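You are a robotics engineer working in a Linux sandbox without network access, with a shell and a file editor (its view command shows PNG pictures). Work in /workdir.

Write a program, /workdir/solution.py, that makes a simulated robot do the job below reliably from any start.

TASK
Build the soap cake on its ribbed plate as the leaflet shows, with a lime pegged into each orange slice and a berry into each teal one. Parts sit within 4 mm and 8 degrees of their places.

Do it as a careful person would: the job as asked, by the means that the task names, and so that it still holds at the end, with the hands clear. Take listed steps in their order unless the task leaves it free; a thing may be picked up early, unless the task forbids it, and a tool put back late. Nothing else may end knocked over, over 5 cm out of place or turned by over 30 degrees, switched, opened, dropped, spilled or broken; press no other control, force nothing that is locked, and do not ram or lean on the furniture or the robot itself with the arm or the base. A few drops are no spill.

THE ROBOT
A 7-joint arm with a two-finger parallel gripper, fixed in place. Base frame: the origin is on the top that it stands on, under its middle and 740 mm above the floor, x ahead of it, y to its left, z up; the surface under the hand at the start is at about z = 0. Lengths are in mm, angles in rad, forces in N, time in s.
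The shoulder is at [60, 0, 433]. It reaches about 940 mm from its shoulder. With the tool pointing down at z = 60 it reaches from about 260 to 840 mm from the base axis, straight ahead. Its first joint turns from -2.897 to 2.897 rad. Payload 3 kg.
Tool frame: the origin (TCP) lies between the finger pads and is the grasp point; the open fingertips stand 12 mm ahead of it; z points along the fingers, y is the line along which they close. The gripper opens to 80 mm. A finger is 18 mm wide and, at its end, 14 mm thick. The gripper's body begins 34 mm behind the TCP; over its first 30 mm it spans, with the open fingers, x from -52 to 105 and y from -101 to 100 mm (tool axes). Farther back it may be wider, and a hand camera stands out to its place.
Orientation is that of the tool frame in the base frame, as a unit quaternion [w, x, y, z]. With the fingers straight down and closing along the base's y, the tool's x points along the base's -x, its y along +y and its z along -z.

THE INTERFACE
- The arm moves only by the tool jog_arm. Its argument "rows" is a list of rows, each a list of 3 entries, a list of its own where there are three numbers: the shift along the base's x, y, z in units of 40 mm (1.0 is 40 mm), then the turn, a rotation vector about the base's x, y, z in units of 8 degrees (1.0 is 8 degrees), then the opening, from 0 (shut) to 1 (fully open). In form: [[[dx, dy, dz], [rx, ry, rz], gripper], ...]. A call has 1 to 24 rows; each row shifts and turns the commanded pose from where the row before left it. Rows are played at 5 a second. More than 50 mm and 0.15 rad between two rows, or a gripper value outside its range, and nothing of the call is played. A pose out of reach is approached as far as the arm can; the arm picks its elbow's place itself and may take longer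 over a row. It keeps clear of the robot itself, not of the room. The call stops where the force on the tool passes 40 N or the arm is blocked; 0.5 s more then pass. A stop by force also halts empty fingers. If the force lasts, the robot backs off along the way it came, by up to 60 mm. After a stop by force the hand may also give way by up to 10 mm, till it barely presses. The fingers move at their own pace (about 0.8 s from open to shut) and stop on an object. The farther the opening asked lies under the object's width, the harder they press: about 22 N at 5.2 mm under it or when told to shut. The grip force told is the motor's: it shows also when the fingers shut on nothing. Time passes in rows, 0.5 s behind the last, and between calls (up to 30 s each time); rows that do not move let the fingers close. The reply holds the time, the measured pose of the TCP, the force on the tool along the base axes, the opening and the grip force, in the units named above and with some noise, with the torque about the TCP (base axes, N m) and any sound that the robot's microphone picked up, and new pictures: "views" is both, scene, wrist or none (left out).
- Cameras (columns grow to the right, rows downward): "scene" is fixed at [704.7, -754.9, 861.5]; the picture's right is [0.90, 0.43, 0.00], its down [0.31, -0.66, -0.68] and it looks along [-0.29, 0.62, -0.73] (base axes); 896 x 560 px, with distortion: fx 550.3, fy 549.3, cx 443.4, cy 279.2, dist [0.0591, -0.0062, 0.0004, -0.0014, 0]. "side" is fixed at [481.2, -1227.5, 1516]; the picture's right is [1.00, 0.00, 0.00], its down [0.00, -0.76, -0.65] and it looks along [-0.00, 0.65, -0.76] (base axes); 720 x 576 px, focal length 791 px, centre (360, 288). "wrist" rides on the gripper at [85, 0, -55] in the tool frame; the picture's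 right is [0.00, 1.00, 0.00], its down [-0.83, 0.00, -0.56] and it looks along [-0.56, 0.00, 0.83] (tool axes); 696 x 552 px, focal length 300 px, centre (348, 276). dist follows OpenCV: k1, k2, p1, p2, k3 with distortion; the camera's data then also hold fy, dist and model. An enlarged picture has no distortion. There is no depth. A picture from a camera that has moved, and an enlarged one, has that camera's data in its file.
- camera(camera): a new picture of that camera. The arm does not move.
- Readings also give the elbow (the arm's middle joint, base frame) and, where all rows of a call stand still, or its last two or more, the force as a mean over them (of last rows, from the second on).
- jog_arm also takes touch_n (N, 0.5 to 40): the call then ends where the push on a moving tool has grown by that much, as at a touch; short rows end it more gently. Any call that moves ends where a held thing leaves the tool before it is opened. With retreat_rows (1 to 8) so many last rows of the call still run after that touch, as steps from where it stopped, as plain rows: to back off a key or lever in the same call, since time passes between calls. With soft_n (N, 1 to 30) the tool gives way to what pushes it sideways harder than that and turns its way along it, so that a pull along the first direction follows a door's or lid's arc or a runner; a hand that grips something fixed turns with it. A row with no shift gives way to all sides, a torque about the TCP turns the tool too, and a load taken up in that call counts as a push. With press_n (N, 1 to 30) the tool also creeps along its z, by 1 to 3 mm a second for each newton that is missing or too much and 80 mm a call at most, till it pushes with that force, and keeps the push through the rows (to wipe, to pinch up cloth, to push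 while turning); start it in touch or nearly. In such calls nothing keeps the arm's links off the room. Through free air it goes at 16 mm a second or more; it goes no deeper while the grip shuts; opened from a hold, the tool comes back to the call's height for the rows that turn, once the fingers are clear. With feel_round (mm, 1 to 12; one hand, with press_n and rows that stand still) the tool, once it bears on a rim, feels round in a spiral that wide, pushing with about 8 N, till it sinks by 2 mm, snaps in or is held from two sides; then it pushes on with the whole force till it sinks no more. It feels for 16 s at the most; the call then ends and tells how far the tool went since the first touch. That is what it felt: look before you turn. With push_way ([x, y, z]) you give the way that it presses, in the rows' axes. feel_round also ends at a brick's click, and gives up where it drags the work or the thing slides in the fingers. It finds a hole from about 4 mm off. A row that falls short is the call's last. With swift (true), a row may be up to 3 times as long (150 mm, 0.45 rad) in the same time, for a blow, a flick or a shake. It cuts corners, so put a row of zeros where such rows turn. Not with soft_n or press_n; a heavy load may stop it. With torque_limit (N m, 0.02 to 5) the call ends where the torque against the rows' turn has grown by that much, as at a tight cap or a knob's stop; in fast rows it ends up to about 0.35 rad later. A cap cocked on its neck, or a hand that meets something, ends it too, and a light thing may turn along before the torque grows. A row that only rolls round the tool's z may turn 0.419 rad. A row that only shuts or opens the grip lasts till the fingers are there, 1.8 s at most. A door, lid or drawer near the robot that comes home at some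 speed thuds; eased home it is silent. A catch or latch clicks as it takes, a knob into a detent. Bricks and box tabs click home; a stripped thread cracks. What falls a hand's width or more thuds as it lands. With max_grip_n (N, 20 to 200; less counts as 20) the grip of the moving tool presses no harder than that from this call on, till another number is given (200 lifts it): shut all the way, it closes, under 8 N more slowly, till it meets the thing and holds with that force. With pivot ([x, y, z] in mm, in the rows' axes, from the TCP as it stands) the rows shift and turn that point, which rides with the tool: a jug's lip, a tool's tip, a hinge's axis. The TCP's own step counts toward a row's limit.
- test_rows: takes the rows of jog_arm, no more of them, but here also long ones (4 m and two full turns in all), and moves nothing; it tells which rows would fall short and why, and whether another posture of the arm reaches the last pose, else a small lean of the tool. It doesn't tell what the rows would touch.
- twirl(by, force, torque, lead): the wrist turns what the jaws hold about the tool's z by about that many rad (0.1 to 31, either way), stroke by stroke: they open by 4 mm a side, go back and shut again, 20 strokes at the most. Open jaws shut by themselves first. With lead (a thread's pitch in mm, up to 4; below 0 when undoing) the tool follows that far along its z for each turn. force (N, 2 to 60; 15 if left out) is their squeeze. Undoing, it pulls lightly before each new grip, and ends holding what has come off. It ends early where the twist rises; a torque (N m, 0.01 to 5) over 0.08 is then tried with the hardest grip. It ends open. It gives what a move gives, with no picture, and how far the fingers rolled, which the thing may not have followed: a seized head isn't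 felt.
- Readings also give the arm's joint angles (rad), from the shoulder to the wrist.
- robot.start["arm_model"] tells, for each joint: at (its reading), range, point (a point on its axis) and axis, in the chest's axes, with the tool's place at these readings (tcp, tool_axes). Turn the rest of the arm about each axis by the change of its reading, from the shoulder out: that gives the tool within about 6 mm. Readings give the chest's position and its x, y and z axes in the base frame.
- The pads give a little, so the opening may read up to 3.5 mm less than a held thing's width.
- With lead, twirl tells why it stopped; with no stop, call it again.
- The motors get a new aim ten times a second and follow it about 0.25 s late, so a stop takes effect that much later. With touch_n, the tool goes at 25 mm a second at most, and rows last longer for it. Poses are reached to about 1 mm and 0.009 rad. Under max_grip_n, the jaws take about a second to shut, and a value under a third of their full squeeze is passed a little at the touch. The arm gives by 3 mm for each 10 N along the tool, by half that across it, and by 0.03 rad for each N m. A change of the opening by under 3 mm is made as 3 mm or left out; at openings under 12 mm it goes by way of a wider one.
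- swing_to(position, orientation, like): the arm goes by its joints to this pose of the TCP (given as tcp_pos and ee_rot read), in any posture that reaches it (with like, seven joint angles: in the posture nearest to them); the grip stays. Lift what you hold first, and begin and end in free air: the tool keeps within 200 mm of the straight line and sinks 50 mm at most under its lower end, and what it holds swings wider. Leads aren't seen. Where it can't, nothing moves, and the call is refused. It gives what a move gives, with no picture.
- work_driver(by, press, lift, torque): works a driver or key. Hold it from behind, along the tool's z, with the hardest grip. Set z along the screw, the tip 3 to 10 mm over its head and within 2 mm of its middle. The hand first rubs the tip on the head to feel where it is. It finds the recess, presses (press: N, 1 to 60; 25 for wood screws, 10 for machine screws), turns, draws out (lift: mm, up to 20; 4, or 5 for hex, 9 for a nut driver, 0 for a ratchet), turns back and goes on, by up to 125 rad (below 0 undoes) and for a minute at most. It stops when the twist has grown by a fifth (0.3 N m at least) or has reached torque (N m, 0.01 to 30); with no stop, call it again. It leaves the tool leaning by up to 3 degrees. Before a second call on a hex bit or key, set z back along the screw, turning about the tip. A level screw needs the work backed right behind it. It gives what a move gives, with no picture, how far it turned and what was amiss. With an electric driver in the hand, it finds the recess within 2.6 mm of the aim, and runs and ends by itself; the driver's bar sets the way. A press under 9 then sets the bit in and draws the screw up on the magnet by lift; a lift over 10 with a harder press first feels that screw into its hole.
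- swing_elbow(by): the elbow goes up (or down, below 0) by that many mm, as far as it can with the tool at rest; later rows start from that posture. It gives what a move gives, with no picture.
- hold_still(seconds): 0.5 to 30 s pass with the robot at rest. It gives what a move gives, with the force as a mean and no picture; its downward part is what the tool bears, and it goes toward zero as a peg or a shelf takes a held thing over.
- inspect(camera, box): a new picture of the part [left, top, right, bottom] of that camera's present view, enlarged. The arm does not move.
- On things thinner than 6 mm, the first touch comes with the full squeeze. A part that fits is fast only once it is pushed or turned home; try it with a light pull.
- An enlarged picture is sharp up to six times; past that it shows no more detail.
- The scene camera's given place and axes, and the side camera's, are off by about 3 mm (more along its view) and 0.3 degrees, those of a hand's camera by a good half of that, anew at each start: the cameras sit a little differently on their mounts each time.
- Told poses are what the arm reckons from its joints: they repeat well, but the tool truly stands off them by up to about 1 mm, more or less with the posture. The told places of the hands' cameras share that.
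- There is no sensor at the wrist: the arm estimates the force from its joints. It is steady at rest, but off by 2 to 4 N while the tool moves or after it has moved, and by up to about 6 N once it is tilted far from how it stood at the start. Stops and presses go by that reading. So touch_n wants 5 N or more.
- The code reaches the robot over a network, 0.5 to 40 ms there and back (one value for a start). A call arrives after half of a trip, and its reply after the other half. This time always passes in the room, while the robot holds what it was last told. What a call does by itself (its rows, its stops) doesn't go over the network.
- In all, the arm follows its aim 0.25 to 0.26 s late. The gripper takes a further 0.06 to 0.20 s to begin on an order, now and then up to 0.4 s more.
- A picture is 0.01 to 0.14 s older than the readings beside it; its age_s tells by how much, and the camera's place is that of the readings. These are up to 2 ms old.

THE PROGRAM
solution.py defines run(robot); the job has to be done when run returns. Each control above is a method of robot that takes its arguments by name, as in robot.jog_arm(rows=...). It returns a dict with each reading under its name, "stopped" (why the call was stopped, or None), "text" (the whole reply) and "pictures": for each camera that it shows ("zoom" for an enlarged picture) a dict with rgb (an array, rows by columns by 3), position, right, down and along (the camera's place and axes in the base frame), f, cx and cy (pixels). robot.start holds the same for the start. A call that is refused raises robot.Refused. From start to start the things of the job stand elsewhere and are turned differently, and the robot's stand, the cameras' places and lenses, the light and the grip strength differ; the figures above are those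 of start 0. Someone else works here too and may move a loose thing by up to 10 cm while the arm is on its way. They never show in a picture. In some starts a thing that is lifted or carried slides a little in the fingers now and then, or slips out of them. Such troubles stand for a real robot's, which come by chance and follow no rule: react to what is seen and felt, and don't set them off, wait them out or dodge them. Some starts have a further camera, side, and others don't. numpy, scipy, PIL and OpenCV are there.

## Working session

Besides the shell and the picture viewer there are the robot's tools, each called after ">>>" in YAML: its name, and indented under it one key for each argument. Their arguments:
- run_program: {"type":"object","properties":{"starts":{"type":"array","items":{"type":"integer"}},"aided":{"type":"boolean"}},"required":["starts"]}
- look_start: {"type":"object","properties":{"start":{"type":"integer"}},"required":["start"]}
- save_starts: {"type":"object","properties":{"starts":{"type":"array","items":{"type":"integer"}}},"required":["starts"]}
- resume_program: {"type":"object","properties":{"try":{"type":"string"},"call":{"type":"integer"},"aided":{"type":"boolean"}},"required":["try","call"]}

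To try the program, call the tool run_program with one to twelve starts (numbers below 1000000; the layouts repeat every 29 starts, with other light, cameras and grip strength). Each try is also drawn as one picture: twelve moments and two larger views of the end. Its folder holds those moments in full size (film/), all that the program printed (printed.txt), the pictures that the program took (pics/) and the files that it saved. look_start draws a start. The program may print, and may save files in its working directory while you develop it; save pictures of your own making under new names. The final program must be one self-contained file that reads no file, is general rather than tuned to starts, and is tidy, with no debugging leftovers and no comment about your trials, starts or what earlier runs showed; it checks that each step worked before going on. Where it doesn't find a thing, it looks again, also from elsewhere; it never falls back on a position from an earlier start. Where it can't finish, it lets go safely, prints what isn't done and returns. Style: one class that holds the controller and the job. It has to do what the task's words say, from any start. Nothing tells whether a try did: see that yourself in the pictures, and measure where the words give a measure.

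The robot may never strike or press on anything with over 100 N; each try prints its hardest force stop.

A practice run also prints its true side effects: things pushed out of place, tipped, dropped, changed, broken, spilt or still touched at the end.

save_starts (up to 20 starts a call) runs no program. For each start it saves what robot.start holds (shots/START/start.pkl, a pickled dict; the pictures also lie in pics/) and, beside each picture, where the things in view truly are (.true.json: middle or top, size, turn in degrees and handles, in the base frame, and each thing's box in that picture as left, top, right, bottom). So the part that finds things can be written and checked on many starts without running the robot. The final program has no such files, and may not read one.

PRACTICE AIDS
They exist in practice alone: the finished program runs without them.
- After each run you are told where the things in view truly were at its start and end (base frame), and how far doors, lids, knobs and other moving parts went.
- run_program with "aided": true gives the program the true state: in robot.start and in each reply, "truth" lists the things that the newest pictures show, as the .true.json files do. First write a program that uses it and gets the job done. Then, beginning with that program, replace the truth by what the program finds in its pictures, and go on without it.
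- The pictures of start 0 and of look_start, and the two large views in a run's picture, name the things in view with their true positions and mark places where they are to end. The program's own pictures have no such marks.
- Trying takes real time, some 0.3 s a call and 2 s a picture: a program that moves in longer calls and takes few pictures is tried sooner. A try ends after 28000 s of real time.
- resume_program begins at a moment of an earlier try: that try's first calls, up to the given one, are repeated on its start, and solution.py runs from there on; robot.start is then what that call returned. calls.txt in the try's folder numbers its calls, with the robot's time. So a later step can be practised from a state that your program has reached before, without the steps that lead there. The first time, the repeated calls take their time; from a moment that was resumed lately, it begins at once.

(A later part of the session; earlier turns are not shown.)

>>> run_program:
  starts: [289,290,291,292,293,294,295,296,297,298,299,300]

```text
start 289: the program ran to its end; ended at 1567 s after 1168 calls; force stops 0; side effects: none; picture: runs/059_start289/film.png
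truly, at the start (base frame, mm): lemongrass soap slice middle [531.0, 378.0, 29.0], turned -175.0 degrees; pegged soap lime middle [195.0, 86.0, 16.0], turned 167.0 degrees; mint soap slice middle [614.0, 557.0, 20.0], turned -77.0 degrees; soap berry middle [274.0, 167.0, 17.0], turned 179.0 degrees; lemongrass soap slice middle [767.0, 287.0, 29.0], turned 135.0 degrees; pegged soap lime middle [221.0, -45.0, 25.0], turned 100.0 degrees; mint soap slice middle [644.0, 435.0, 29.0], turned 39.0 degrees; soap berry middle [507.0, 87.0, 18.0], turned -46.0 degrees; lemongrass soap slice middle [870.0, 257.0, 29.0], turned 124.0 degrees; pegged soap lime middle [542.0, -16.0, 25.0], turned -71.0 degrees; mint soap slice middle [600.0, 86.0, 29.0], turned -162.0 degrees; soap berry middle [379.0, -140.0, 26.0], turned 15.0 degrees; lemongrass soap slice middle [724.0, 194.0, 29.0], turned -61.0 degrees; pegged soap lime middle [509.0, -64.0, 25.0], turned -135.0 degrees; mint soap slice middle [702.0, 352.0, 29.0], turned 135.0 degrees; soap berry middle [415.0, -35.0, 30.0], turned -135.0 degrees
truly, at the end (base frame, mm): lemongrass soap slice middle [461.0, 233.0, 45.0], turned 135.0 degrees; pegged soap lime middle [460.0, 235.0, 69.0], turned 45.0 degrees; mint soap slice middle [501.0, 136.0, 45.0], turned -90.0 degrees; soap berry middle [501.0, 250.0, 70.0], turned -143.0 degrees; lemongrass soap slice middle [460.0, 153.0, 45.0], turned -135.0 degrees; pegged soap lime middle [543.0, 152.0, 69.0], turned -135.0 degrees; mint soap slice middle [444.0, 193.0, 45.0], turned -180.0 degrees; soap berry middle [501.0, 133.0, 70.0], turned 164.0 degrees; lemongrass soap slice middle [540.0, 232.0, 45.0], turned 45.0 degrees; pegged soap lime middle [542.0, 234.0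, 69.0], turned 136.0 degrees; mint soap slice middle [556.0, 193.0, 45.0], turned 0.0 degrees; soap berry middle [558.0, 193.0, 70.0], turned 148.0 degrees; lemongrass soap slice middle [540.0, 153.0, 45.0], turned -45.0 degrees; pegged soap lime middle [459.0, 151.0, 69.0], turned -45.0 degrees; mint soap slice middle [501.0, 248.0, 45.0], turned 90.0 degrees; soap berry middle [442.0, 194.0, 70.0], turned -122.0 degrees
Setback: the teal part slid in the fingers.
Setback: the arm cannot go straight down here.
Setback: the fingers missed the lime part.
Setback: the fingers missed the lime part.
Setback: the fingers missed the lime part.
Setback: the fingers missed the lime part.
Setback: the fingers missed the lime part.
Setback: the fingers missed the cream part.
The cake is complete.

start 290: the program ran to its end; ended at 916 s after 713 calls; force stops 0; side effects: none; picture: runs/059_start290/film.png
truly, at the start (base frame, mm): lemongrass soap slice middle [356.0, -244.0, 20.0], turned -48.0 degrees; pegged soap lime middle [662.0, -393.0, 25.0], turned 97.0 degrees; mint soap slice middle [255.0, 36.0, 29.0], turned -135.0 degrees; soap berry middle [486.0, -264.0, 26.0], turned -119.0 degrees; lemongrass soap slice middle [276.0, 327.0, 20.0], turned -155.0 degrees; pegged soap lime middle [540.0, -380.0, 16.0], turned 126.0 degrees; mint soap slice middle [226.0, -166.0, 20.0], turned -84.0 degrees; soap berry middle [650.0, -9.0, 26.0], turned 175.0 degrees; lemongrass soap slice middle [277.0, 140.0, 29.0], turned -67.0 degrees; pegged soap lime middle [639.0, -115.0, 25.0], turned -31.0 degrees; mint soap slice middle [453.0, 144.0, 29.0], turned 12.0 degrees; soap berry middle [827.0, -177.0, 26.0], turned 0.0 degrees; lemongrass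 soap slice middle [402.0, 43.0, 29.0], turned -155.0 degrees; pegged soap lime middle [700.0, -83.0, 25.0], turned 70.0 degrees; mint soap slice middle [194.0, 230.0, 26.0], turned 152.0 degrees; soap berry middle [529.0, 38.0, 26.0], turned 38.0 degrees
truly, at the end (base frame, mm): lemongrass soap slice middle [440.0, -141.0, 45.0], turned -135.0 degrees; pegged soap lime middle [522.0, -141.0, 69.0], turned 44.0 degrees; mint soap slice middle [535.0, -100.0, 45.0], turned 0.0 degrees; soap berry middle [481.0, -42.0, 70.0], turned -142.0 degrees; lemongrass soap slice middle [519.0, -62.0, 45.0], turned 46.0 degrees; pegged soap lime middle [521.0, -60.0, 69.0], turned 135.0 degrees; mint soap slice middle [424.0, -101.0, 45.0], turned 180.0 degrees; soap berry middle [481.0, -160.0, 70.0], turned 104.0 degrees; lemongrass soap slice middle [439.0, -61.0, 45.0], turned 135.0 degrees; pegged soap lime middle [439.0, -142.0, 69.0], turned -45.0 degrees; mint soap slice middle [480.0, -157.0, 45.0], turned -90.0 degrees; soap berry middle [421.0, -101.0, 70.0], turned -170.0 degrees; lemongrass soap slice middle [519.0, -140.0, 45.0], turned -45.0 degrees; pegged soap lime middle [437.0, -60.0, 69.0], turned -135.0 degrees; mint soap slice middle [480.0, -45.0, 45.0], turned 90.0 degrees; soap berry middle [538.0, -100.0, 70.0], turned 2.0 degrees
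The cake is complete.

start 291: the program ran to its end; ended at 1001 s after 775 calls; force stops 0; side effects: none; picture: runs/059_start291/film.png
truly, at the start (base frame, mm): lemongrass soap slice middle [553.0, 213.0, 29.0], turned -68.0 degrees; pegged soap lime middle [175.0, 11.0, 16.0], turned -42.0 degrees; mint soap slice middle [444.0, 281.0, 23.0], turned -107.0 degrees; soap berry middle [201.0, 78.0, 9.0], turned -30.0 degrees; lemongrass soap slice middle [865.0, 212.0, 29.0], turned 43.0 degrees; pegged soap lime middle [173.0, -67.0, 25.0], turned -178.0 degrees; mint soap slice middle [577.0, 405.0, 24.0], turned -98.0 degrees; soap berry middle [409.0, -30.0, 26.0], turned -124.0 degrees; lemongrass soap slice middle [838.0, 332.0, 25.0], turned 155.0 degrees; pegged soap lime middle [483.0, -93.0, 25.0], turned -171.0 degrees; mint soap slice middle [664.0, 134.0, 29.0], turned -123.0 degrees; soap berry middle [368.0, -258.0, 26.0], turned -160.0 degrees; lemongrass soap slice middle [627.0, -15.0, 29.0], turned -45.0 degrees; pegged soap lime middle [533.0, -51.0, 25.0], turned -126.0 degrees; mint soap slice middle [738.0, 176.0, 29.0], turned -128.0 degrees; soap berry middle [496.0, -145.0, 26.0], turned 52.0 degrees
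truly, at the end (base frame, mm): lemongrass soap slice middle [505.0, 127.0, 45.0], turned 45.0 degrees; pegged soap lime middle [426.0, 127.0, 69.0], turned 44.0 degrees; mint soap slice middle [465.0, 32.0, 45.0], turned -90.0 degrees; soap berry middle [523.0, 86.0, 70.0], turned 31.0 degrees; lemongrass soap slice middle [426.0, 47.0, 45.0], turned -135.0 degrees; pegged soap lime middle [507.0, 47.0, 69.0], turned -135.0 degrees; mint soap slice middle [465.0, 143.0, 45.0], turned 90.0 degrees; soap berry middle [465.0, 145.0, 70.0], turned -99.0 degrees; lemongrass soap slice middle [427.0, 125.0, 45.0], turned 135.0 degrees; pegged soap lime middle [424.0, 46.0, 69.0], turned -45.0 degrees; mint soap slice middle [409.0, 87.0, 45.0], turned 180.0 degrees; soap berry middle [465.0, 29.0, 70.0], turned -156.0 degrees; lemongrass soap slice middle [505.0, 48.0, 45.0], turned -45.0 degrees; pegged soap lime middle [507.0, 129.0, 69.0], turned -45.0 degrees; mint soap slice middle [521.0, 86.0, 45.0], turned 0.0 degrees; soap berry middle [406.0, 87.0, 70.0], turned 99.0 degrees
The cake is complete.

start 292: the program ran to its end; ended at 1287 s after 965 calls; force stops 0; side effects: none; picture: runs/059_start292/film.png
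truly, at the start (base frame, mm): lemongrass soap slice middle [356.0, 219.0, 20.0], turned 63.0 degrees; pegged soap lime middle [160.0, -79.0, 25.0], turned 150.0 degrees; mint soap slice middle [776.0, 401.0, 24.0], turned -76.0 degrees; soap berry middle [209.0, -104.0, 26.0], turned -165.0 degrees; lemongrass soap slice middle [801.0, 114.0, 29.0], turned -132.0 degrees; pegged soap lime middle [224.0, -189.0, 25.0], turned 26.0 degrees; mint soap slice middle [578.0, 402.0, 24.0], turned 36.0 degrees; soap berry middle [503.0, -60.0, 26.0], turned 41.0 degrees; lemongrass soap slice middle [884.0, 211.0, 29.0], turned 28.0 degrees; pegged soap lime middle [445.0, -151.0, 16.0], turned -52.0 degrees; mint soap slice middle [641.0, 114.0, 29.0], turned 57.0 degrees; soap berry middle [395.0, -223.0, 26.0], turned 14.0 degrees; lemongrass soap slice middle [603.0, 182.0, 29.0], turned 135.0 degrees; pegged soap lime middle [465.0, -133.0, 25.0], turned 35.0 degrees; mint soap slice middle [691.0, 212.0, 29.0], turned -80.0 degrees; soap berry middle [554.0, 1.0, 26.0], turned 103.0 degrees
truly, at the end (base frame, mm): lemongrass soap slice middle [504.0, 46.0, 45.0], turned -45.0 degrees; pegged soap lime middle [425.0, 127.0, 69.0], turned -135.0 degrees; mint soap slice middle [464.0, 142.0, 45.0], turned 90.0 degrees; soap berry middle [524.0, 86.0, 70.0], turned 180.0 degrees; lemongrass soap slice middle [426.0, 125.0, 45.0], turned 136.0 degrees; pegged soap lime middle [506.0, 43.0, 69.0], turned 45.0 degrees; mint soap slice middle [464.0, 30.0, 45.0], turned -90.0 degrees; soap berry middle [464.0, 145.0, 70.0], turned 129.0 degrees; lemongrass soap slice middle [425.0, 46.0, 45.0], turned -135.0 degrees; pegged soap lime middle [424.0, 44.0, 69.0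], turned 135.0 degrees; mint soap slice middle [409.0, 86.0, 45.0], turned -180.0 degrees; soap berry middle [464.0, 26.0, 70.0], turned 120.0 degrees; lemongrass soap slice middle [504.0, 125.0, 45.0], turned 45.0 degrees; pegged soap lime middle [506.0, 127.0, 69.0], turned 134.0 degrees; mint soap slice middle [521.0, 85.0, 45.0], turned 0.0 degrees; soap berry middle [405.0, 86.0, 70.0], turned 177.0 degrees
Setback: the arm cannot go straight down here.
Setback: the lime part slipped out of the fingers.
The cake is complete.

start 293: the program ran to its end; ended at 1063 s after 814 calls; force stops 0; side effects: none; picture: runs/059_start293/film.png
truly, at the start (base frame, mm): lemongrass soap slice middle [464.0, 287.0, 24.0], turned 52.0 degrees; pegged soap lime middle [531.0, 220.0, 25.0], turned 87.0 degrees; mint soap slice middle [594.0, 410.0, 25.0], turned -39.0 degrees; soap berry middle [237.0, 117.0, 9.0], turned -137.0 degrees; lemongrass soap slice middle [877.0, 203.0, 29.0], turned 20.0 degrees; pegged soap lime middle [318.0, 139.0, 16.0], turned 81.0 degrees; mint soap slice middle [695.0, 433.0, 29.0], turned 164.0 degrees; soap berry middle [366.0, -48.0, 30.0], turned -135.0 degrees; lemongrass soap slice middle [789.0, 369.0, 27.0], turned 13.0 degrees; pegged soap lime middle [474.0, -168.0, 25.0], turned 173.0 degrees; mint soap slice middle [710.0, 85.0, 29.0], turned 133.0 degrees; soap berry middle [346.0, -267.0, 26.0], turned -51.0 degrees; lemongrass soap slice middle [603.0, 182.0, 29.0], turned 135.0 degrees; pegged soap lime middle [509.0, -98.0, 25.0], turned -7.0 degrees; mint soap slice middle [667.0, 246.0, 29.0], turned 135.0 degrees; soap berry middle [587.0, -7.0, 26.0], turned 108.0 degrees
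truly, at the end (base frame, mm): lemongrass soap slice middle [504.0, 126.0, 45.0], turned 45.0 degrees; pegged soap lime middle [507.0, 128.0, 69.0], turned 135.0 degrees; mint soap slice middle [465.0, 29.0, 45.0], turned -91.0 degrees; soap berry middle [464.0, 26.0, 70.0], turned 43.0 degrees; lemongrass soap slice middle [425.0, 47.0, 45.0], turned -135.0 degrees; pegged soap lime middle [425.0, 128.0, 69.0], turned 45.0 degrees; mint soap slice middle [465.0, 142.0, 45.0], turned 91.0 degrees; soap berry middle [465.0, 145.0, 70.0], turned 109.0 degrees; lemongrass soap slice middle [426.0, 126.0, 45.0], turned 135.0 degrees; pegged soap lime middle [506.0, 46.0, 69.0], turned 45.0 degrees; mint soap slice middle [409.0, 86.0, 45.0], turned -179.0 degrees; soap berry middle [406.0, 85.0, 70.0], turned -46.0 degrees; lemongrass soap slice middle [505.0, 47.0, 45.0], turned -45.0 degrees; pegged soap lime middle [423.0, 46.0, 69.0], turned -45.0 degrees; mint soap slice middle [519.0, 86.0, 45.0], turned 0.0 degrees; soap berry middle [522.0, 87.0, 70.0], turned 57.0 degrees
Setback: the fingers missed the berry part.
The cake is complete.

start 294: the program ran to its end; ended at 1090 s after 853 calls; force stops 0; side effects: none; picture: runs/059_start294/film.png
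truly, at the start (base frame, mm): lemongrass soap slice middle [517.0, 341.0, 24.0], turned -115.0 degrees; pegged soap lime middle [235.0, 18.0, 25.0], turned -143.0 degrees; mint soap slice middle [692.0, 300.0, 29.0], turned -31.0 degrees; soap berry middle [346.0, 135.0, 26.0], turned -123.0 degrees; lemongrass soap slice middle [767.0, 216.0, 29.0], turned 135.0 degrees; pegged soap lime middle [223.0, -70.0, 16.0], turned -137.0 degrees; mint soap slice middle [466.0, 425.0, 20.0], turned 41.0 degrees; soap berry middle [676.0, 33.0, 26.0], turned 97.0 degrees; lemongrass soap slice middle [765.0, 345.0, 29.0], turned 135.0 degrees; pegged soap lime middle [525.0, -51.0, 25.0], turned 55.0 degrees; mint soap slice middle [598.0, -1.0, 29.0], turned 127.0 degrees; soap berry middle [281.0, -190.0, 26.0], turned 60.0 degrees; lemongrass soap slice middle [688.0, 167.0, 29.0], turned 137.0 degrees; pegged soap lime middle [466.0, -121.0, 25.0], turned 176.0 degrees; mint soap slice middle [837.0, 294.0, 29.0], turned 109.0 degrees; soap berry middle [578.0, -81.0, 26.0], turned 178.0 degrees
truly, at the end (base frame, mm): lemongrass soap slice middle [541.0, 83.0, 45.0], turned -45.0 degrees; pegged soap lime middle [460.0, 163.0, 69.0], turned -135.0 degrees; mint soap slice middle [501.0, 65.0, 45.0], turned -90.0 degrees; soap berry middle [500.0, 63.0, 70.0], turned 167.0 degrees; lemongrass soap slice middle [462.0, 161.0, 45.0], turned 135.0 degrees; pegged soap lime middle [543.0, 163.0, 69.0], turned 135.0 degrees; mint soap slice middle [501.0, 178.0, 45.0], turned 90.0 degrees; soap berry middle [441.0, 123.0, 70.0], turned 122.0 degrees; lemongrass soap slice middle [461.0, 83.0, 45.0], turned -135.0 degrees; pegged soap lime middle [460.0, 82.0, 69.0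], turned 134.0 degrees; mint soap slice middle [444.0, 122.0, 45.0], turned 180.0 degrees; soap berry middle [501.0, 181.0, 70.0], turned 177.0 degrees; lemongrass soap slice middle [541.0, 162.0, 45.0], turned 45.0 degrees; pegged soap lime middle [543.0, 82.0, 69.0], turned -136.0 degrees; mint soap slice middle [557.0, 121.0, 45.0], turned 0.0 degrees; soap berry middle [559.0, 120.0, 70.0], turned -143.0 degrees
Setback: the teal part slid in the fingers.
The cake is complete.

start 295: the program ran to its end; ended at 1157 s after 911 calls; force stops 0; side effects: none; picture: runs/059_start295/film.png
truly, at the start (base frame, mm): lemongrass soap slice middle [474.0, 481.0, 20.0], turned -108.0 degrees; pegged soap lime middle [235.0, -86.0, 25.0], turned 26.0 degrees; mint soap slice middle [703.0, 401.0, 29.0], turned -142.0 degrees; soap berry middle [234.0, 3.0, 26.0], turned -29.0 degrees; lemongrass soap slice middle [776.0, 200.0, 29.0], turned 22.0 degrees; pegged soap lime middle [269.0, 48.0, 25.0], turned -179.0 degrees; mint soap slice middle [766.0, 448.0, 29.0], turned -127.0 degrees; soap berry middle [506.0, -58.0, 26.0], turned -89.0 degrees; lemongrass soap slice middle [823.0, 315.0, 29.0], turned 166.0 degrees; pegged soap lime middle [362.0, -52.0, 29.0], turned -135.0 degrees; mint soap slice middle [737.0, 116.0, 29.0], turned -152.0 degrees; soap berry middle [414.0, -226.0, 26.0], turned 105.0 degrees; lemongrass soap slice middle [638.0, 217.0, 29.0], turned 135.0 degrees; pegged soap lime middle [546.0, -24.0, 25.0], turned -134.0 degrees; mint soap slice middle [703.0, 292.0, 29.0], turned -41.0 degrees; soap berry middle [649.0, 22.0, 26.0], turned 51.0 degrees
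truly, at the end (base frame, mm): lemongrass soap slice middle [461.0, 82.0, 45.0], turned -135.0 degrees; pegged soap lime middle [459.0, 162.0, 69.0], turned 45.0 degrees; mint soap slice middle [444.0, 121.0, 45.0], turned -180.0 degrees; soap berry middle [500.0, 63.0, 70.0], turned 37.0 degrees; lemongrass soap slice middle [540.0, 160.0, 45.0], turned 45.0 degrees; pegged soap lime middle [542.0, 80.0, 69.0], turned 45.0 degrees; mint soap slice middle [557.0, 121.0, 45.0], turned 0.0 degrees; soap berry middle [501.0, 180.0, 70.0], turned -88.0 degrees; lemongrass soap slice middle [540.0, 82.0, 45.0], turned -45.0 degrees; pegged soap lime middle [459.0, 81.0, 69.0], turned -45.0 degrees; mint soap slice middle [501.0, 178.0, 45.0], turned 90.0 degrees; soap berry middle [441.0, 122.0, 70.0], turned 147.0 degrees; lemongrass soap slice middle [461.0, 160.0, 45.0], turned 135.0 degrees; pegged soap lime middle [542.0, 162.0, 69.0], turned -45.0 degrees; mint soap slice middle [500.0, 65.0, 45.0], turned -90.0 degrees; soap berry middle [560.0, 121.0, 70.0], turned 72.0 degrees
Setback: the orange part slipped out of the fingers.
Setback: the teal part does not show where it was.
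Setback: the teal part slid in the fingers.
Setback: the teal part slipped out of the fingers.
Setback: the teal part slid in the fingers.
Setback: the teal part slid in the fingers.
The cake is complete.

start 296: the program ran to its end; ended at 1285 s after 969 calls; force stops 0; side effects: none; picture: runs/059_start296/film.png
truly, at the start (base frame, mm): lemongrass soap slice middle [567.0, 413.0, 20.0], turned 52.0 degrees; pegged soap lime middle [207.0, -4.0, 13.0], turned 139.0 degrees; mint soap slice middle [546.0, 255.0, 29.0], turned 171.0 degrees; soap berry middle [221.0, -170.0, 26.0], turned 18.0 degrees; lemongrass soap slice middle [732.0, 181.0, 29.0], turned 135.0 degrees; pegged soap lime middle [222.0, 52.0, 16.0], turned 52.0 degrees; mint soap slice middle [665.0, 374.0, 29.0], turned 135.0 degrees; soap berry middle [431.0, -60.0, 26.0], turned -37.0 degrees; lemongrass soap slice middle [883.0, 216.0, 29.0], turned 79.0 degrees; pegged soap lime middle [496.0, -129.0, 25.0], turned 0.0 degrees; mint soap slice middle [558.0, -63.0, 29.0], turned 115.0 degrees; soap berry middle [380.0, -240.0, 26.0], turned -91.0 degrees; lemongrass soap slice middle [603.0, 182.0, 29.0], turned 135.0 degrees; pegged soap lime middle [419.0, -101.0, 29.0], turned -135.0 degrees; mint soap slice middle [817.0, 150.0, 29.0], turned 116.0 degrees; soap berry middle [445.0, -168.0, 26.0], turned 2.0 degrees
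truly, at the end (base frame, mm): lemongrass soap slice middle [506.0, 126.0, 45.0], turned 45.0 degrees; pegged soap lime middle [425.0, 127.0, 69.0], turned 45.0 degrees; mint soap slice middle [466.0, 31.0, 45.0], turned -89.0 degrees; soap berry middle [466.0, 28.0, 70.0], turned 155.0 degrees; lemongrass soap slice middle [426.0, 126.0, 45.0], turned 135.0 degrees; pegged soap lime middle [507.0, 45.0, 69.0], turned 47.0 degrees; mint soap slice middle [466.0, 142.0, 45.0], turned 91.0 degrees; soap berry middle [466.0, 145.0, 70.0], turned 43.0 degrees; lemongrass soap slice middle [505.0, 46.0, 45.0], turned -45.0 degrees; pegged soap lime middle [508.0, 128.0, 69.0], turned -45.0 degrees; mint soap slice middle [409.0, 86.0, 45.0], turned -179.0 degrees; soap berry middle [406.0, 86.0, 70.0], turned -72.0 degrees; lemongrass soap slice middle [426.0, 46.0, 45.0], turned -135.0 degrees; pegged soap lime middle [424.0, 45.0, 69.0], turned -46.0 degrees; mint soap slice middle [522.0, 86.0, 45.0], turned 0.0 degrees; soap berry middle [525.0, 86.0, 70.0], turned 77.0 degrees
Setback: the teal part slipped out of the fingers.
Setback: the teal part slipped out of the fingers.
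Setback: the arm cannot go straight down here.
Setback: stopped in row 1: the arm was blocked (arm near the robot's body); the commanded pose is now the measured one.
Setback: stopped in row 3: the arm was blocked (arm near the robot's body); the commanded pose is now the measured one.
Setback: the lime part slid in the fingers.
The cake is complete.

start 297: the program ran to its end; ended at 980 s after 765 calls; force stops 0; side effects: none; picture: runs/059_start297/film.png
truly, at the start (base frame, mm): lemongrass soap slice middle [81.0, -379.0, 20.0], turned -40.0 degrees; pegged soap lime middle [287.0, -658.0, 25.0], turned 59.0 degrees; mint soap slice middle [124.0, -184.0, 25.0], turned 179.0 degrees; soap berry middle [165.0, -535.0, 26.0], turned 105.0 degrees; lemongrass soap slice middle [318.0, 21.0, 29.0], turned 1.0 degrees; pegged soap lime middle [239.0, -616.0, 29.0], turned 177.0 degrees; mint soap slice middle [221.0, 85.0, 29.0], turned 154.0 degrees; soap berry middle [371.0, -371.0, 18.0], turned -179.0 degrees; lemongrass soap slice middle [384.0, 122.0, 27.0], turned 168.0 degrees; pegged soap lime middle [293.0, -531.0, 29.0], turned -90.0 degrees; mint soap slice middle [439.0, -346.0, 29.0], turned 34.0 degrees; soap berry middle [424.0, -632.0, 26.0], turned -52.0 degrees; lemongrass soap slice middle [352.0, -140.0, 29.0], turned -34.0 degrees; pegged soap lime middle [431.0, -495.0, 25.0], turned -131.0 degrees; mint soap slice middle [298.0, -55.0, 29.0], turned -180.0 degrees; soap berry middle [368.0, -531.0, 30.0], turned -90.0 degrees
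truly, at the end (base frame, mm): lemongrass soap slice middle [268.0, -253.0, 45.0], turned 90.0 degrees; pegged soap lime middle [269.0, -367.0, 69.0], turned 0.0 degrees; mint soap slice middle [307.0, -348.0, 45.0], turned -45.0 degrees; soap berry middle [308.0, -350.0, 70.0], turned 117.0 degrees; lemongrass soap slice middle [268.0, -364.0, 45.0], turned -90.0 degrees; pegged soap lime middle [268.0, -251.0, 69.0], turned -179.0 degrees; mint soap slice middle [228.0, -349.0, 45.0], turned -135.0 degrees; soap berry middle [226.0, -350.0, 70.0], turned -55.0 degrees; lemongrass soap slice middle [325.0, -309.0, 45.0], turned 1.0 degrees; pegged soap lime middle [209.0, -309.0, 69.0], turned -90.0 degrees; mint soap slice middle [228.0, -269.0, 45.0], turned 135.0 degrees; soap berry middle [226.0, -268.0, 70.0], turned -27.0 degrees; lemongrass soap slice middle [211.0, -309.0, 45.0], turned 179.0 degrees; pegged soap lime middle [328.0, -309.0, 69.0], turned -90.0 degrees; mint soap slice middle [308.0, -270.0, 45.0], turned 45.0 degrees; soap berry middle [310.0, -268.0, 70.0], turned -43.0 degrees
The cake is complete.

start 298: the program ran to its end; ended at 924 s after 727 calls; force stops 0; side effects: none; picture: runs/059_start298/film.png
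truly, at the start (base frame, mm): lemongrass soap slice middle [432.0, 251.0, 25.0], turned -45.0 degrees; pegged soap lime middle [187.0, 11.0, 16.0], turned 140.0 degrees; mint soap slice middle [767.0, 398.0, 26.0], turned 141.0 degrees; soap berry middle [233.0, -155.0, 26.0], turned 115.0 degrees; lemongrass soap slice middle [836.0, 332.0, 26.0], turned 9.0 degrees; pegged soap lime middle [192.0, -125.0, 25.0], turned -46.0 degrees; mint soap slice middle [625.0, 346.0, 29.0], turned 48.0 degrees; soap berry middle [600.0, 48.0, 26.0], turned -142.0 degrees; lemongrass soap slice middle [730.0, 309.0, 29.0], turned 135.0 degrees; pegged soap lime middle [502.0, -122.0, 25.0], turned -153.0 degrees; mint soap slice middle [602.0, 157.0, 29.0], turned -70.0 degrees; soap berry middle [375.0, -213.0, 26.0], turned -92.0 degrees; lemongrass soap slice middle [563.0, -24.0, 29.0], turned 175.0 degrees; pegged soap lime middle [443.0, -207.0, 25.0], turned -24.0 degrees; mint soap slice middle [667.0, 246.0, 29.0], turned 135.0 degrees; soap berry middle [412.0, -166.0, 26.0], turned 79.0 degrees
truly, at the end (base frame, mm): lemongrass soap slice middle [426.0, 47.0, 45.0], turned -136.0 degrees; pegged soap lime middle [424.0, 45.0, 69.0], turned -45.0 degrees; mint soap slice middle [465.0, 30.0, 45.0], turned -91.0 degrees; soap berry middle [523.0, 86.0, 70.0], turned 130.0 degrees; lemongrass soap slice middle [426.0, 126.0, 45.0], turned 135.0 degrees; pegged soap lime middle [424.0, 127.0, 69.0], turned 44.0 degrees; mint soap slice middle [464.0, 143.0, 45.0], turned 90.0 degrees; soap berry middle [464.0, 145.0, 70.0], turned -62.0 degrees; lemongrass soap slice middle [505.0, 126.0, 45.0], turned 46.0 degrees; pegged soap lime middle [508.0, 128.0,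 69.0], turned -45.0 degrees; mint soap slice middle [520.0, 86.0, 45.0], turned 0.0 degrees; soap berry middle [465.0, 27.0, 70.0], turned -91.0 degrees; lemongrass soap slice middle [505.0, 47.0, 45.0], turned -44.0 degrees; pegged soap lime middle [506.0, 46.0, 69.0], turned 45.0 degrees; mint soap slice middle [409.0, 86.0, 45.0], turned -180.0 degrees; soap berry middle [406.0, 87.0, 70.0], turned 93.0 degrees
The cake is complete.

start 299: the program ran to its end; ended at 943 s after 735 calls; force stops 0; side effects: none; picture: runs/059_start299/film.png
truly, at the start (base frame, mm): lemongrass soap slice middle [392.0, 422.0, 20.0], turned -123.0 degrees; pegged soap lime middle [342.0, 159.0, 16.0], turned -41.0 degrees; mint soap slice middle [546.0, 239.0, 29.0], turned -96.0 degrees; soap berry middle [281.0, 112.0, 17.0], turned 35.0 degrees; lemongrass soap slice middle [696.0, 209.0, 29.0], turned -66.0 degrees; pegged soap lime middle [226.0, -150.0, 25.0], turned -104.0 degrees; mint soap slice middle [697.0, 465.0, 27.0], turned 65.0 degrees; soap berry middle [454.0, -168.0, 26.0], turned 76.0 degrees; lemongrass soap slice middle [730.0, 309.0, 29.0], turned 135.0 degrees; pegged soap lime middle [527.0, -74.0, 25.0], turned 75.0 degrees; mint soap slice middle [586.0, -28.0, 29.0], turned 158.0 degrees; soap berry middle [398.0, -261.0, 26.0], turned -25.0 degrees; lemongrass soap slice middle [603.0, 182.0, 29.0], turned 135.0 degrees; pegged soap lime middle [409.0, -43.0, 25.0], turned -115.0 degrees; mint soap slice middle [828.0, 154.0, 29.0], turned 178.0 degrees; soap berry middle [469.0, -84.0, 26.0], turned 71.0 degrees
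truly, at the end (base frame, mm): lemongrass soap slice middle [506.0, 126.0, 45.0], turned 45.0 degrees; pegged soap lime middle [507.0, 45.0, 69.0], turned -135.0 degrees; mint soap slice middle [465.0, 143.0, 45.0], turned 91.0 degrees; soap berry middle [465.0, 145.0, 70.0], turned 142.0 degrees; lemongrass soap slice middle [505.0, 47.0, 45.0], turned -46.0 degrees; pegged soap lime middle [425.0, 129.0, 69.0], turned -135.0 degrees; mint soap slice middle [522.0, 87.0, 45.0], turned 0.0 degrees; soap berry middle [408.0, 87.0, 70.0], turned 105.0 degrees; lemongrass soap slice middle [426.0, 127.0, 45.0], turned 135.0 degrees; pegged soap lime middle [508.0, 128.0, 69.0], turned 134.0 degrees; mint soap slice middle [411.0, 86.0, 45.0], turned 180.0 degrees; soap berry middle [466.0, 28.0, 70.0], turned 21.0 degrees; lemongrass soap slice middle [426.0, 47.0, 45.0], turned -136.0 degrees; pegged soap lime middle [424.0, 45.0, 69.0], turned -45.0 degrees; mint soap slice middle [466.0, 31.0, 45.0], turned -90.0 degrees; soap berry middle [523.0, 87.0, 70.0], turned 46.0 degrees
The cake is complete.

start 300: the program ran to its end; ended at 976 s after 770 calls; force stops 0; side effects: none; picture: runs/059_start300/film.png
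truly, at the start (base frame, mm): lemongrass soap slice middle [556.0, 241.0, 29.0], turned 46.0 degrees; pegged soap lime middle [302.0, 118.0, 16.0], turned -150.0 degrees; mint soap slice middle [517.0, 342.0, 23.0], turned -147.0 degrees; soap berry middle [188.0, -52.0, 26.0], turned 7.0 degrees; lemongrass soap slice middle [834.0, 142.0, 29.0], turned 135.0 degrees; pegged soap lime middle [217.0, -159.0, 25.0], turned 114.0 degrees; mint soap slice middle [715.0, 432.0, 29.0], turned -178.0 degrees; soap berry middle [541.0, -117.0, 26.0], turned -13.0 degrees; lemongrass soap slice middle [789.0, 202.0, 29.0], turned 35.0 degrees; pegged soap lime middle [523.0, -42.0, 25.0], turned 48.0 degrees; mint soap slice middle [643.0, 41.0, 29.0], turned -85.0 degrees; soap berry middle [378.0, -267.0, 26.0], turned 33.0 degrees; lemongrass soap slice middle [603.0, 182.0, 29.0], turned 135.0 degrees; pegged soap lime middle [422.0, -50.0, 25.0], turned 37.0 degrees; mint soap slice middle [805.0, 361.0, 26.0], turned 140.0 degrees; soap berry middle [606.0, -19.0, 26.0], turned 132.0 degrees
truly, at the end (base frame, mm): lemongrass soap slice middle [504.0, 125.0, 45.0], turned 45.0 degrees; pegged soap lime middle [507.0, 46.0, 69.0], turned 45.0 degrees; mint soap slice middle [410.0, 86.0, 45.0], turned -179.0 degrees; soap berry middle [466.0, 28.0, 70.0], turned 150.0 degrees; lemongrass soap slice middle [505.0, 47.0, 45.0], turned -45.0 degrees; pegged soap lime middle [425.0, 126.0, 69.0], turned 45.0 degrees; mint soap slice middle [522.0, 86.0, 45.0], turned 0.0 degrees; soap berry middle [408.0, 86.0, 70.0], turned 33.0 degrees; lemongrass soap slice middle [427.0, 46.0, 45.0], turned -135.0 degrees; pegged soap lime middle [506.0, 126.0, 69.0], turned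 135.0 degrees; mint soap slice middle [465.0, 142.0, 45.0], turned 89.0 degrees; soap berry middle [465.0, 145.0, 70.0], turned 115.0 degrees; lemongrass soap slice middle [427.0, 125.0, 45.0], turned 135.0 degrees; pegged soap lime middle [426.0, 44.0, 69.0], turned 135.0 degrees; mint soap slice middle [466.0, 30.0, 45.0], turned -90.0 degrees; soap berry middle [524.0, 86.0, 70.0], turned 150.0 degrees
Setback: the arm cannot go straight down here.
Setback: the cream part does not show in its place.
The cake is complete.
```

```bash
cd /workdir && cmp solution.py tmp/final_059.py && echo same && python tmp/ends.py 059 289 290 291 292 293 294 295 296 297 298 299 300 && ls -la tmp/m0.png && wc -l solution.py && cat tmp/ends.py
```

```text
same
-rw-r--r-- 1 agent agent 1993674 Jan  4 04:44 tmp/m0.png
1914 solution.py
"""ends.py RUN starts... : the final wrist views side by side"""
import sys
from PIL import Image,ImageDraw
ss=sys.argv[2:]; c=min(len(ss),4 if len(ss)>6 else 3); w=1440//c if len(ss)>2 else 600
W=Image.new('RGB',(c*w,w*((len(ss)+c-1)//c)))
for k,s in enumerate(ss):
    i=Image.open(f'/workdir/runs/{sys.argv[1]}_start{s}/film.png').convert('RGB').crop((850,670,1070,890)).resize((w,w),Image.LANCZOS); ImageDraw.Draw(i).text((5,5),s,fill=(255,255,255)); W.paste(i,(k%c*w,k//c*w))
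W.save('/workdir/tmp/m0.png')
```

View /workdir/tmp/m0.png

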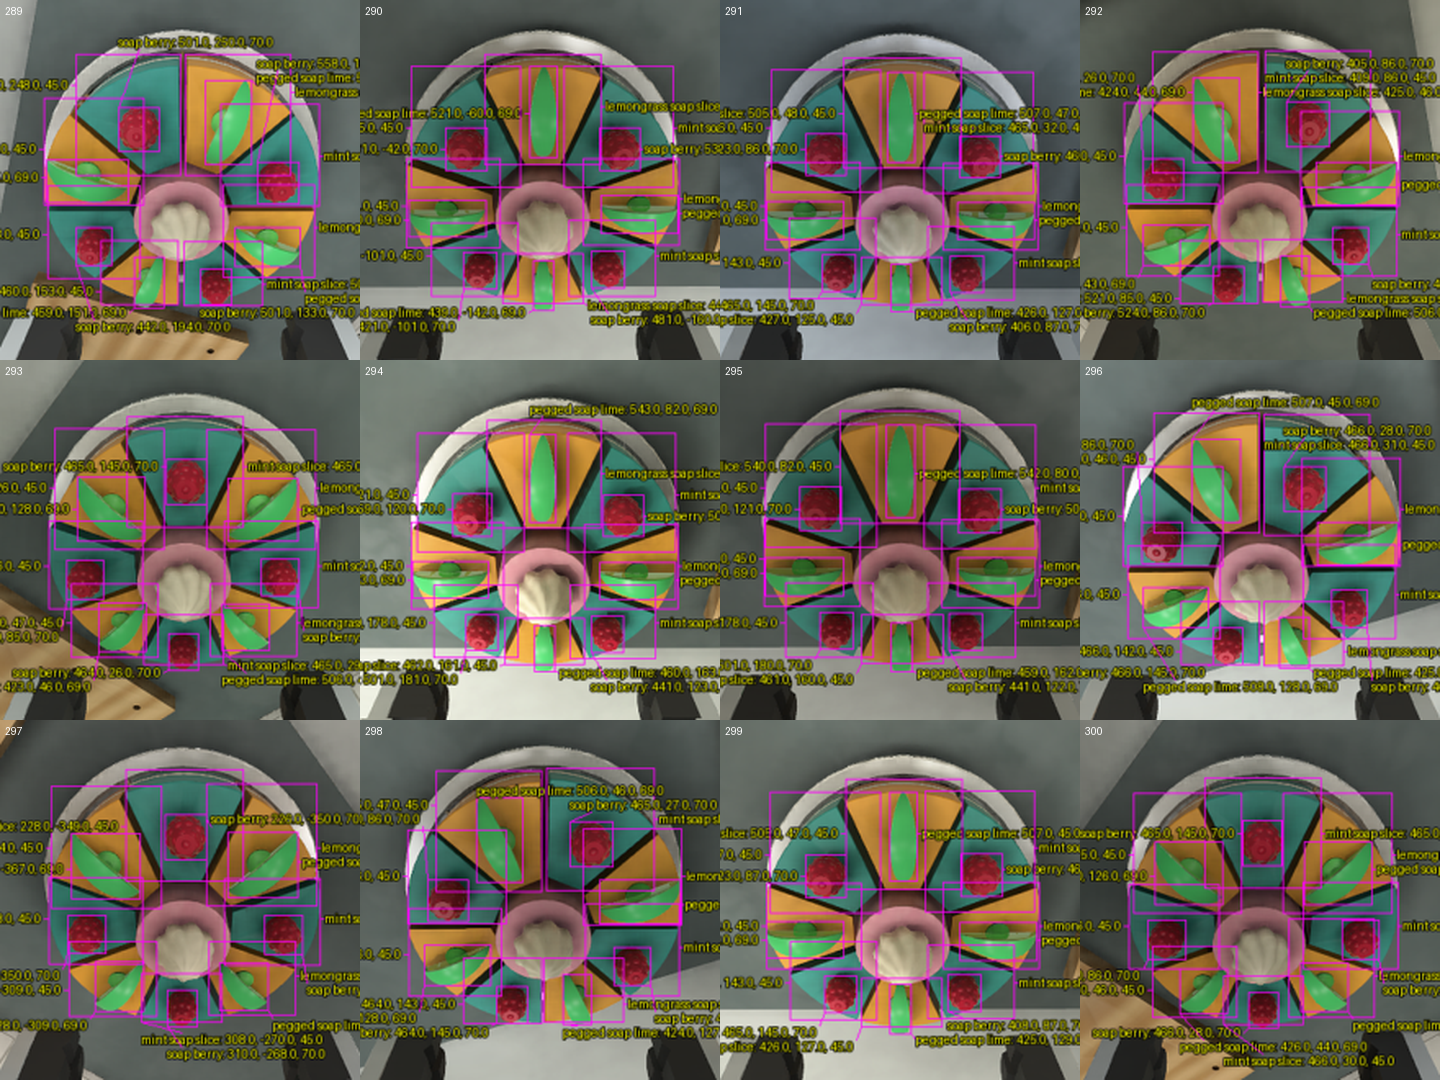

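```bash
cd /workdir && python -m py_compile solution.py && echo compiled; grep -nE "^(import|from|class|def) " solution.py | head -80; echo ---; grep -nEi "open\(|imwrite|imread|pickle|\.save|np\.load|truth|debug|start [0-9]+|trial|TODO|os\.|sys\." solution.py; echo ---; for s in 289 290 291 292 293 294 295 296 297 298 299 300; do echo "$s: $(tail -n 1 runs/059_start$s/printed.txt)"; done
```

```text
compiled
6:from contextlib import suppress
7:from itertools import chain
8:from types import SimpleNamespace as Record
10:import cv2
11:import numpy as np
12:from scipy.optimize import least_squares
13:from scipy.spatial import ConvexHull
14:from scipy.spatial.transform import Rotation
22:def shift(vector):
30:def turn(axis, angle=1.0):
38:def frame(x, y, z, origin):
45:def carry(pose, points):
53:def turn_between(start, end):
57:def tilt(pose):
61:def length(vector):
65:def unit(vector):
69:def steps(count):
73:def ring(radius, z, count):
77:def lathe(profile, count=24):
81:def lattice(*axes):
85:def skin(box, spacing):
103:def slice_shape(bottom=0.2):
109:def lime_shape():
116:def peg_shape(radius):
161:def middle(kind, pose):
165:def turned_in_place(kind, pose, vector):
169:def besides(things, others):
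173:def distance_between(kind, one, other):
205:def finger_points(opening, stride=1):
210:def upright_axes(tool):
215:def hand_points(width, load):
220:def arm_frames(joints):
228:def arm_points(joints):
236:def body_room(points):
246:def hand_body_room(tools, opening, stride=1):
252:def arm_body_room(joints):
263:def postures(tool):
288:def awkwardness(joints):
297:def make_view(picture, gains=1.0):
310:def project(view, points):
317:def in_picture(view, pixels, border=2):
321:def sample(image, pixels):
328:def hand_boxes(opening):
333:def behind_hand(view, points):
345:def uncovered(view):
355:def colour_mask(view, kind):
371:def outline(view, kind):
398:def silhouette_gaps(view, kind, pose, pixels):
418:def nearby_outline(view, kind, pose, slack):
429:def trust(sigmas, axes=np.eye(4), lever=(0, 0, 0)):
439:def fit(views, kind, pose, information, slack=6.0):
467:def fit_in_hand(view, kind, pose):
488:def find_hole(view, place, axes=np.eye(4), search=6.0):
505:def centre_of_colour(views, kind, place):
517:def recognise(views, kind, place):
541:def blanked(view, parts):
552:def locate_hole(views, place, doubt):
565:def hole_evidence(views, kind, pose):
578:def top_view(views, images, centre, half, cell, z):
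591:def brightness(view):
596:def find_plate(views):
611:def find_rectangle(top, size, guess, play):
634:def find_spots(views, kind, centre):
652:def plate_colour(views, centre):
657:def rib_heading(views, centre):
669:def find_leaflet(views):
696:def calibrate(views, centre):
719:def paint(ground, corners):
735:def widened(ground, margin):
743:def headroom(ground, points, margin):
749:def blank_ground(centre, level):
754:def with_parts(ground, parts):
763:def slab(size, top):
767:def leaflet_pieces(views):
796:def in_sight(ground, place, eye):
802:def worth_a_view(spot, eye, ground):
809:def well_seen(spot):
838:def cake_slots(plate):
850:def clear_postures(ground, tool, near, stickiness=0.03):
860:def best_posture(ground, tool, near, stickiness=0.03):
---
---
289: The cake is complete.
290: The cake is complete.
291: The cake is complete.
292: The cake is complete.
293: The cake is complete.
294: The cake is complete.
295: The cake is complete.
296: The cake is complete.
297: The cake is complete.
298: The cake is complete.
299: The cake is complete.
300: The cake is complete.
```

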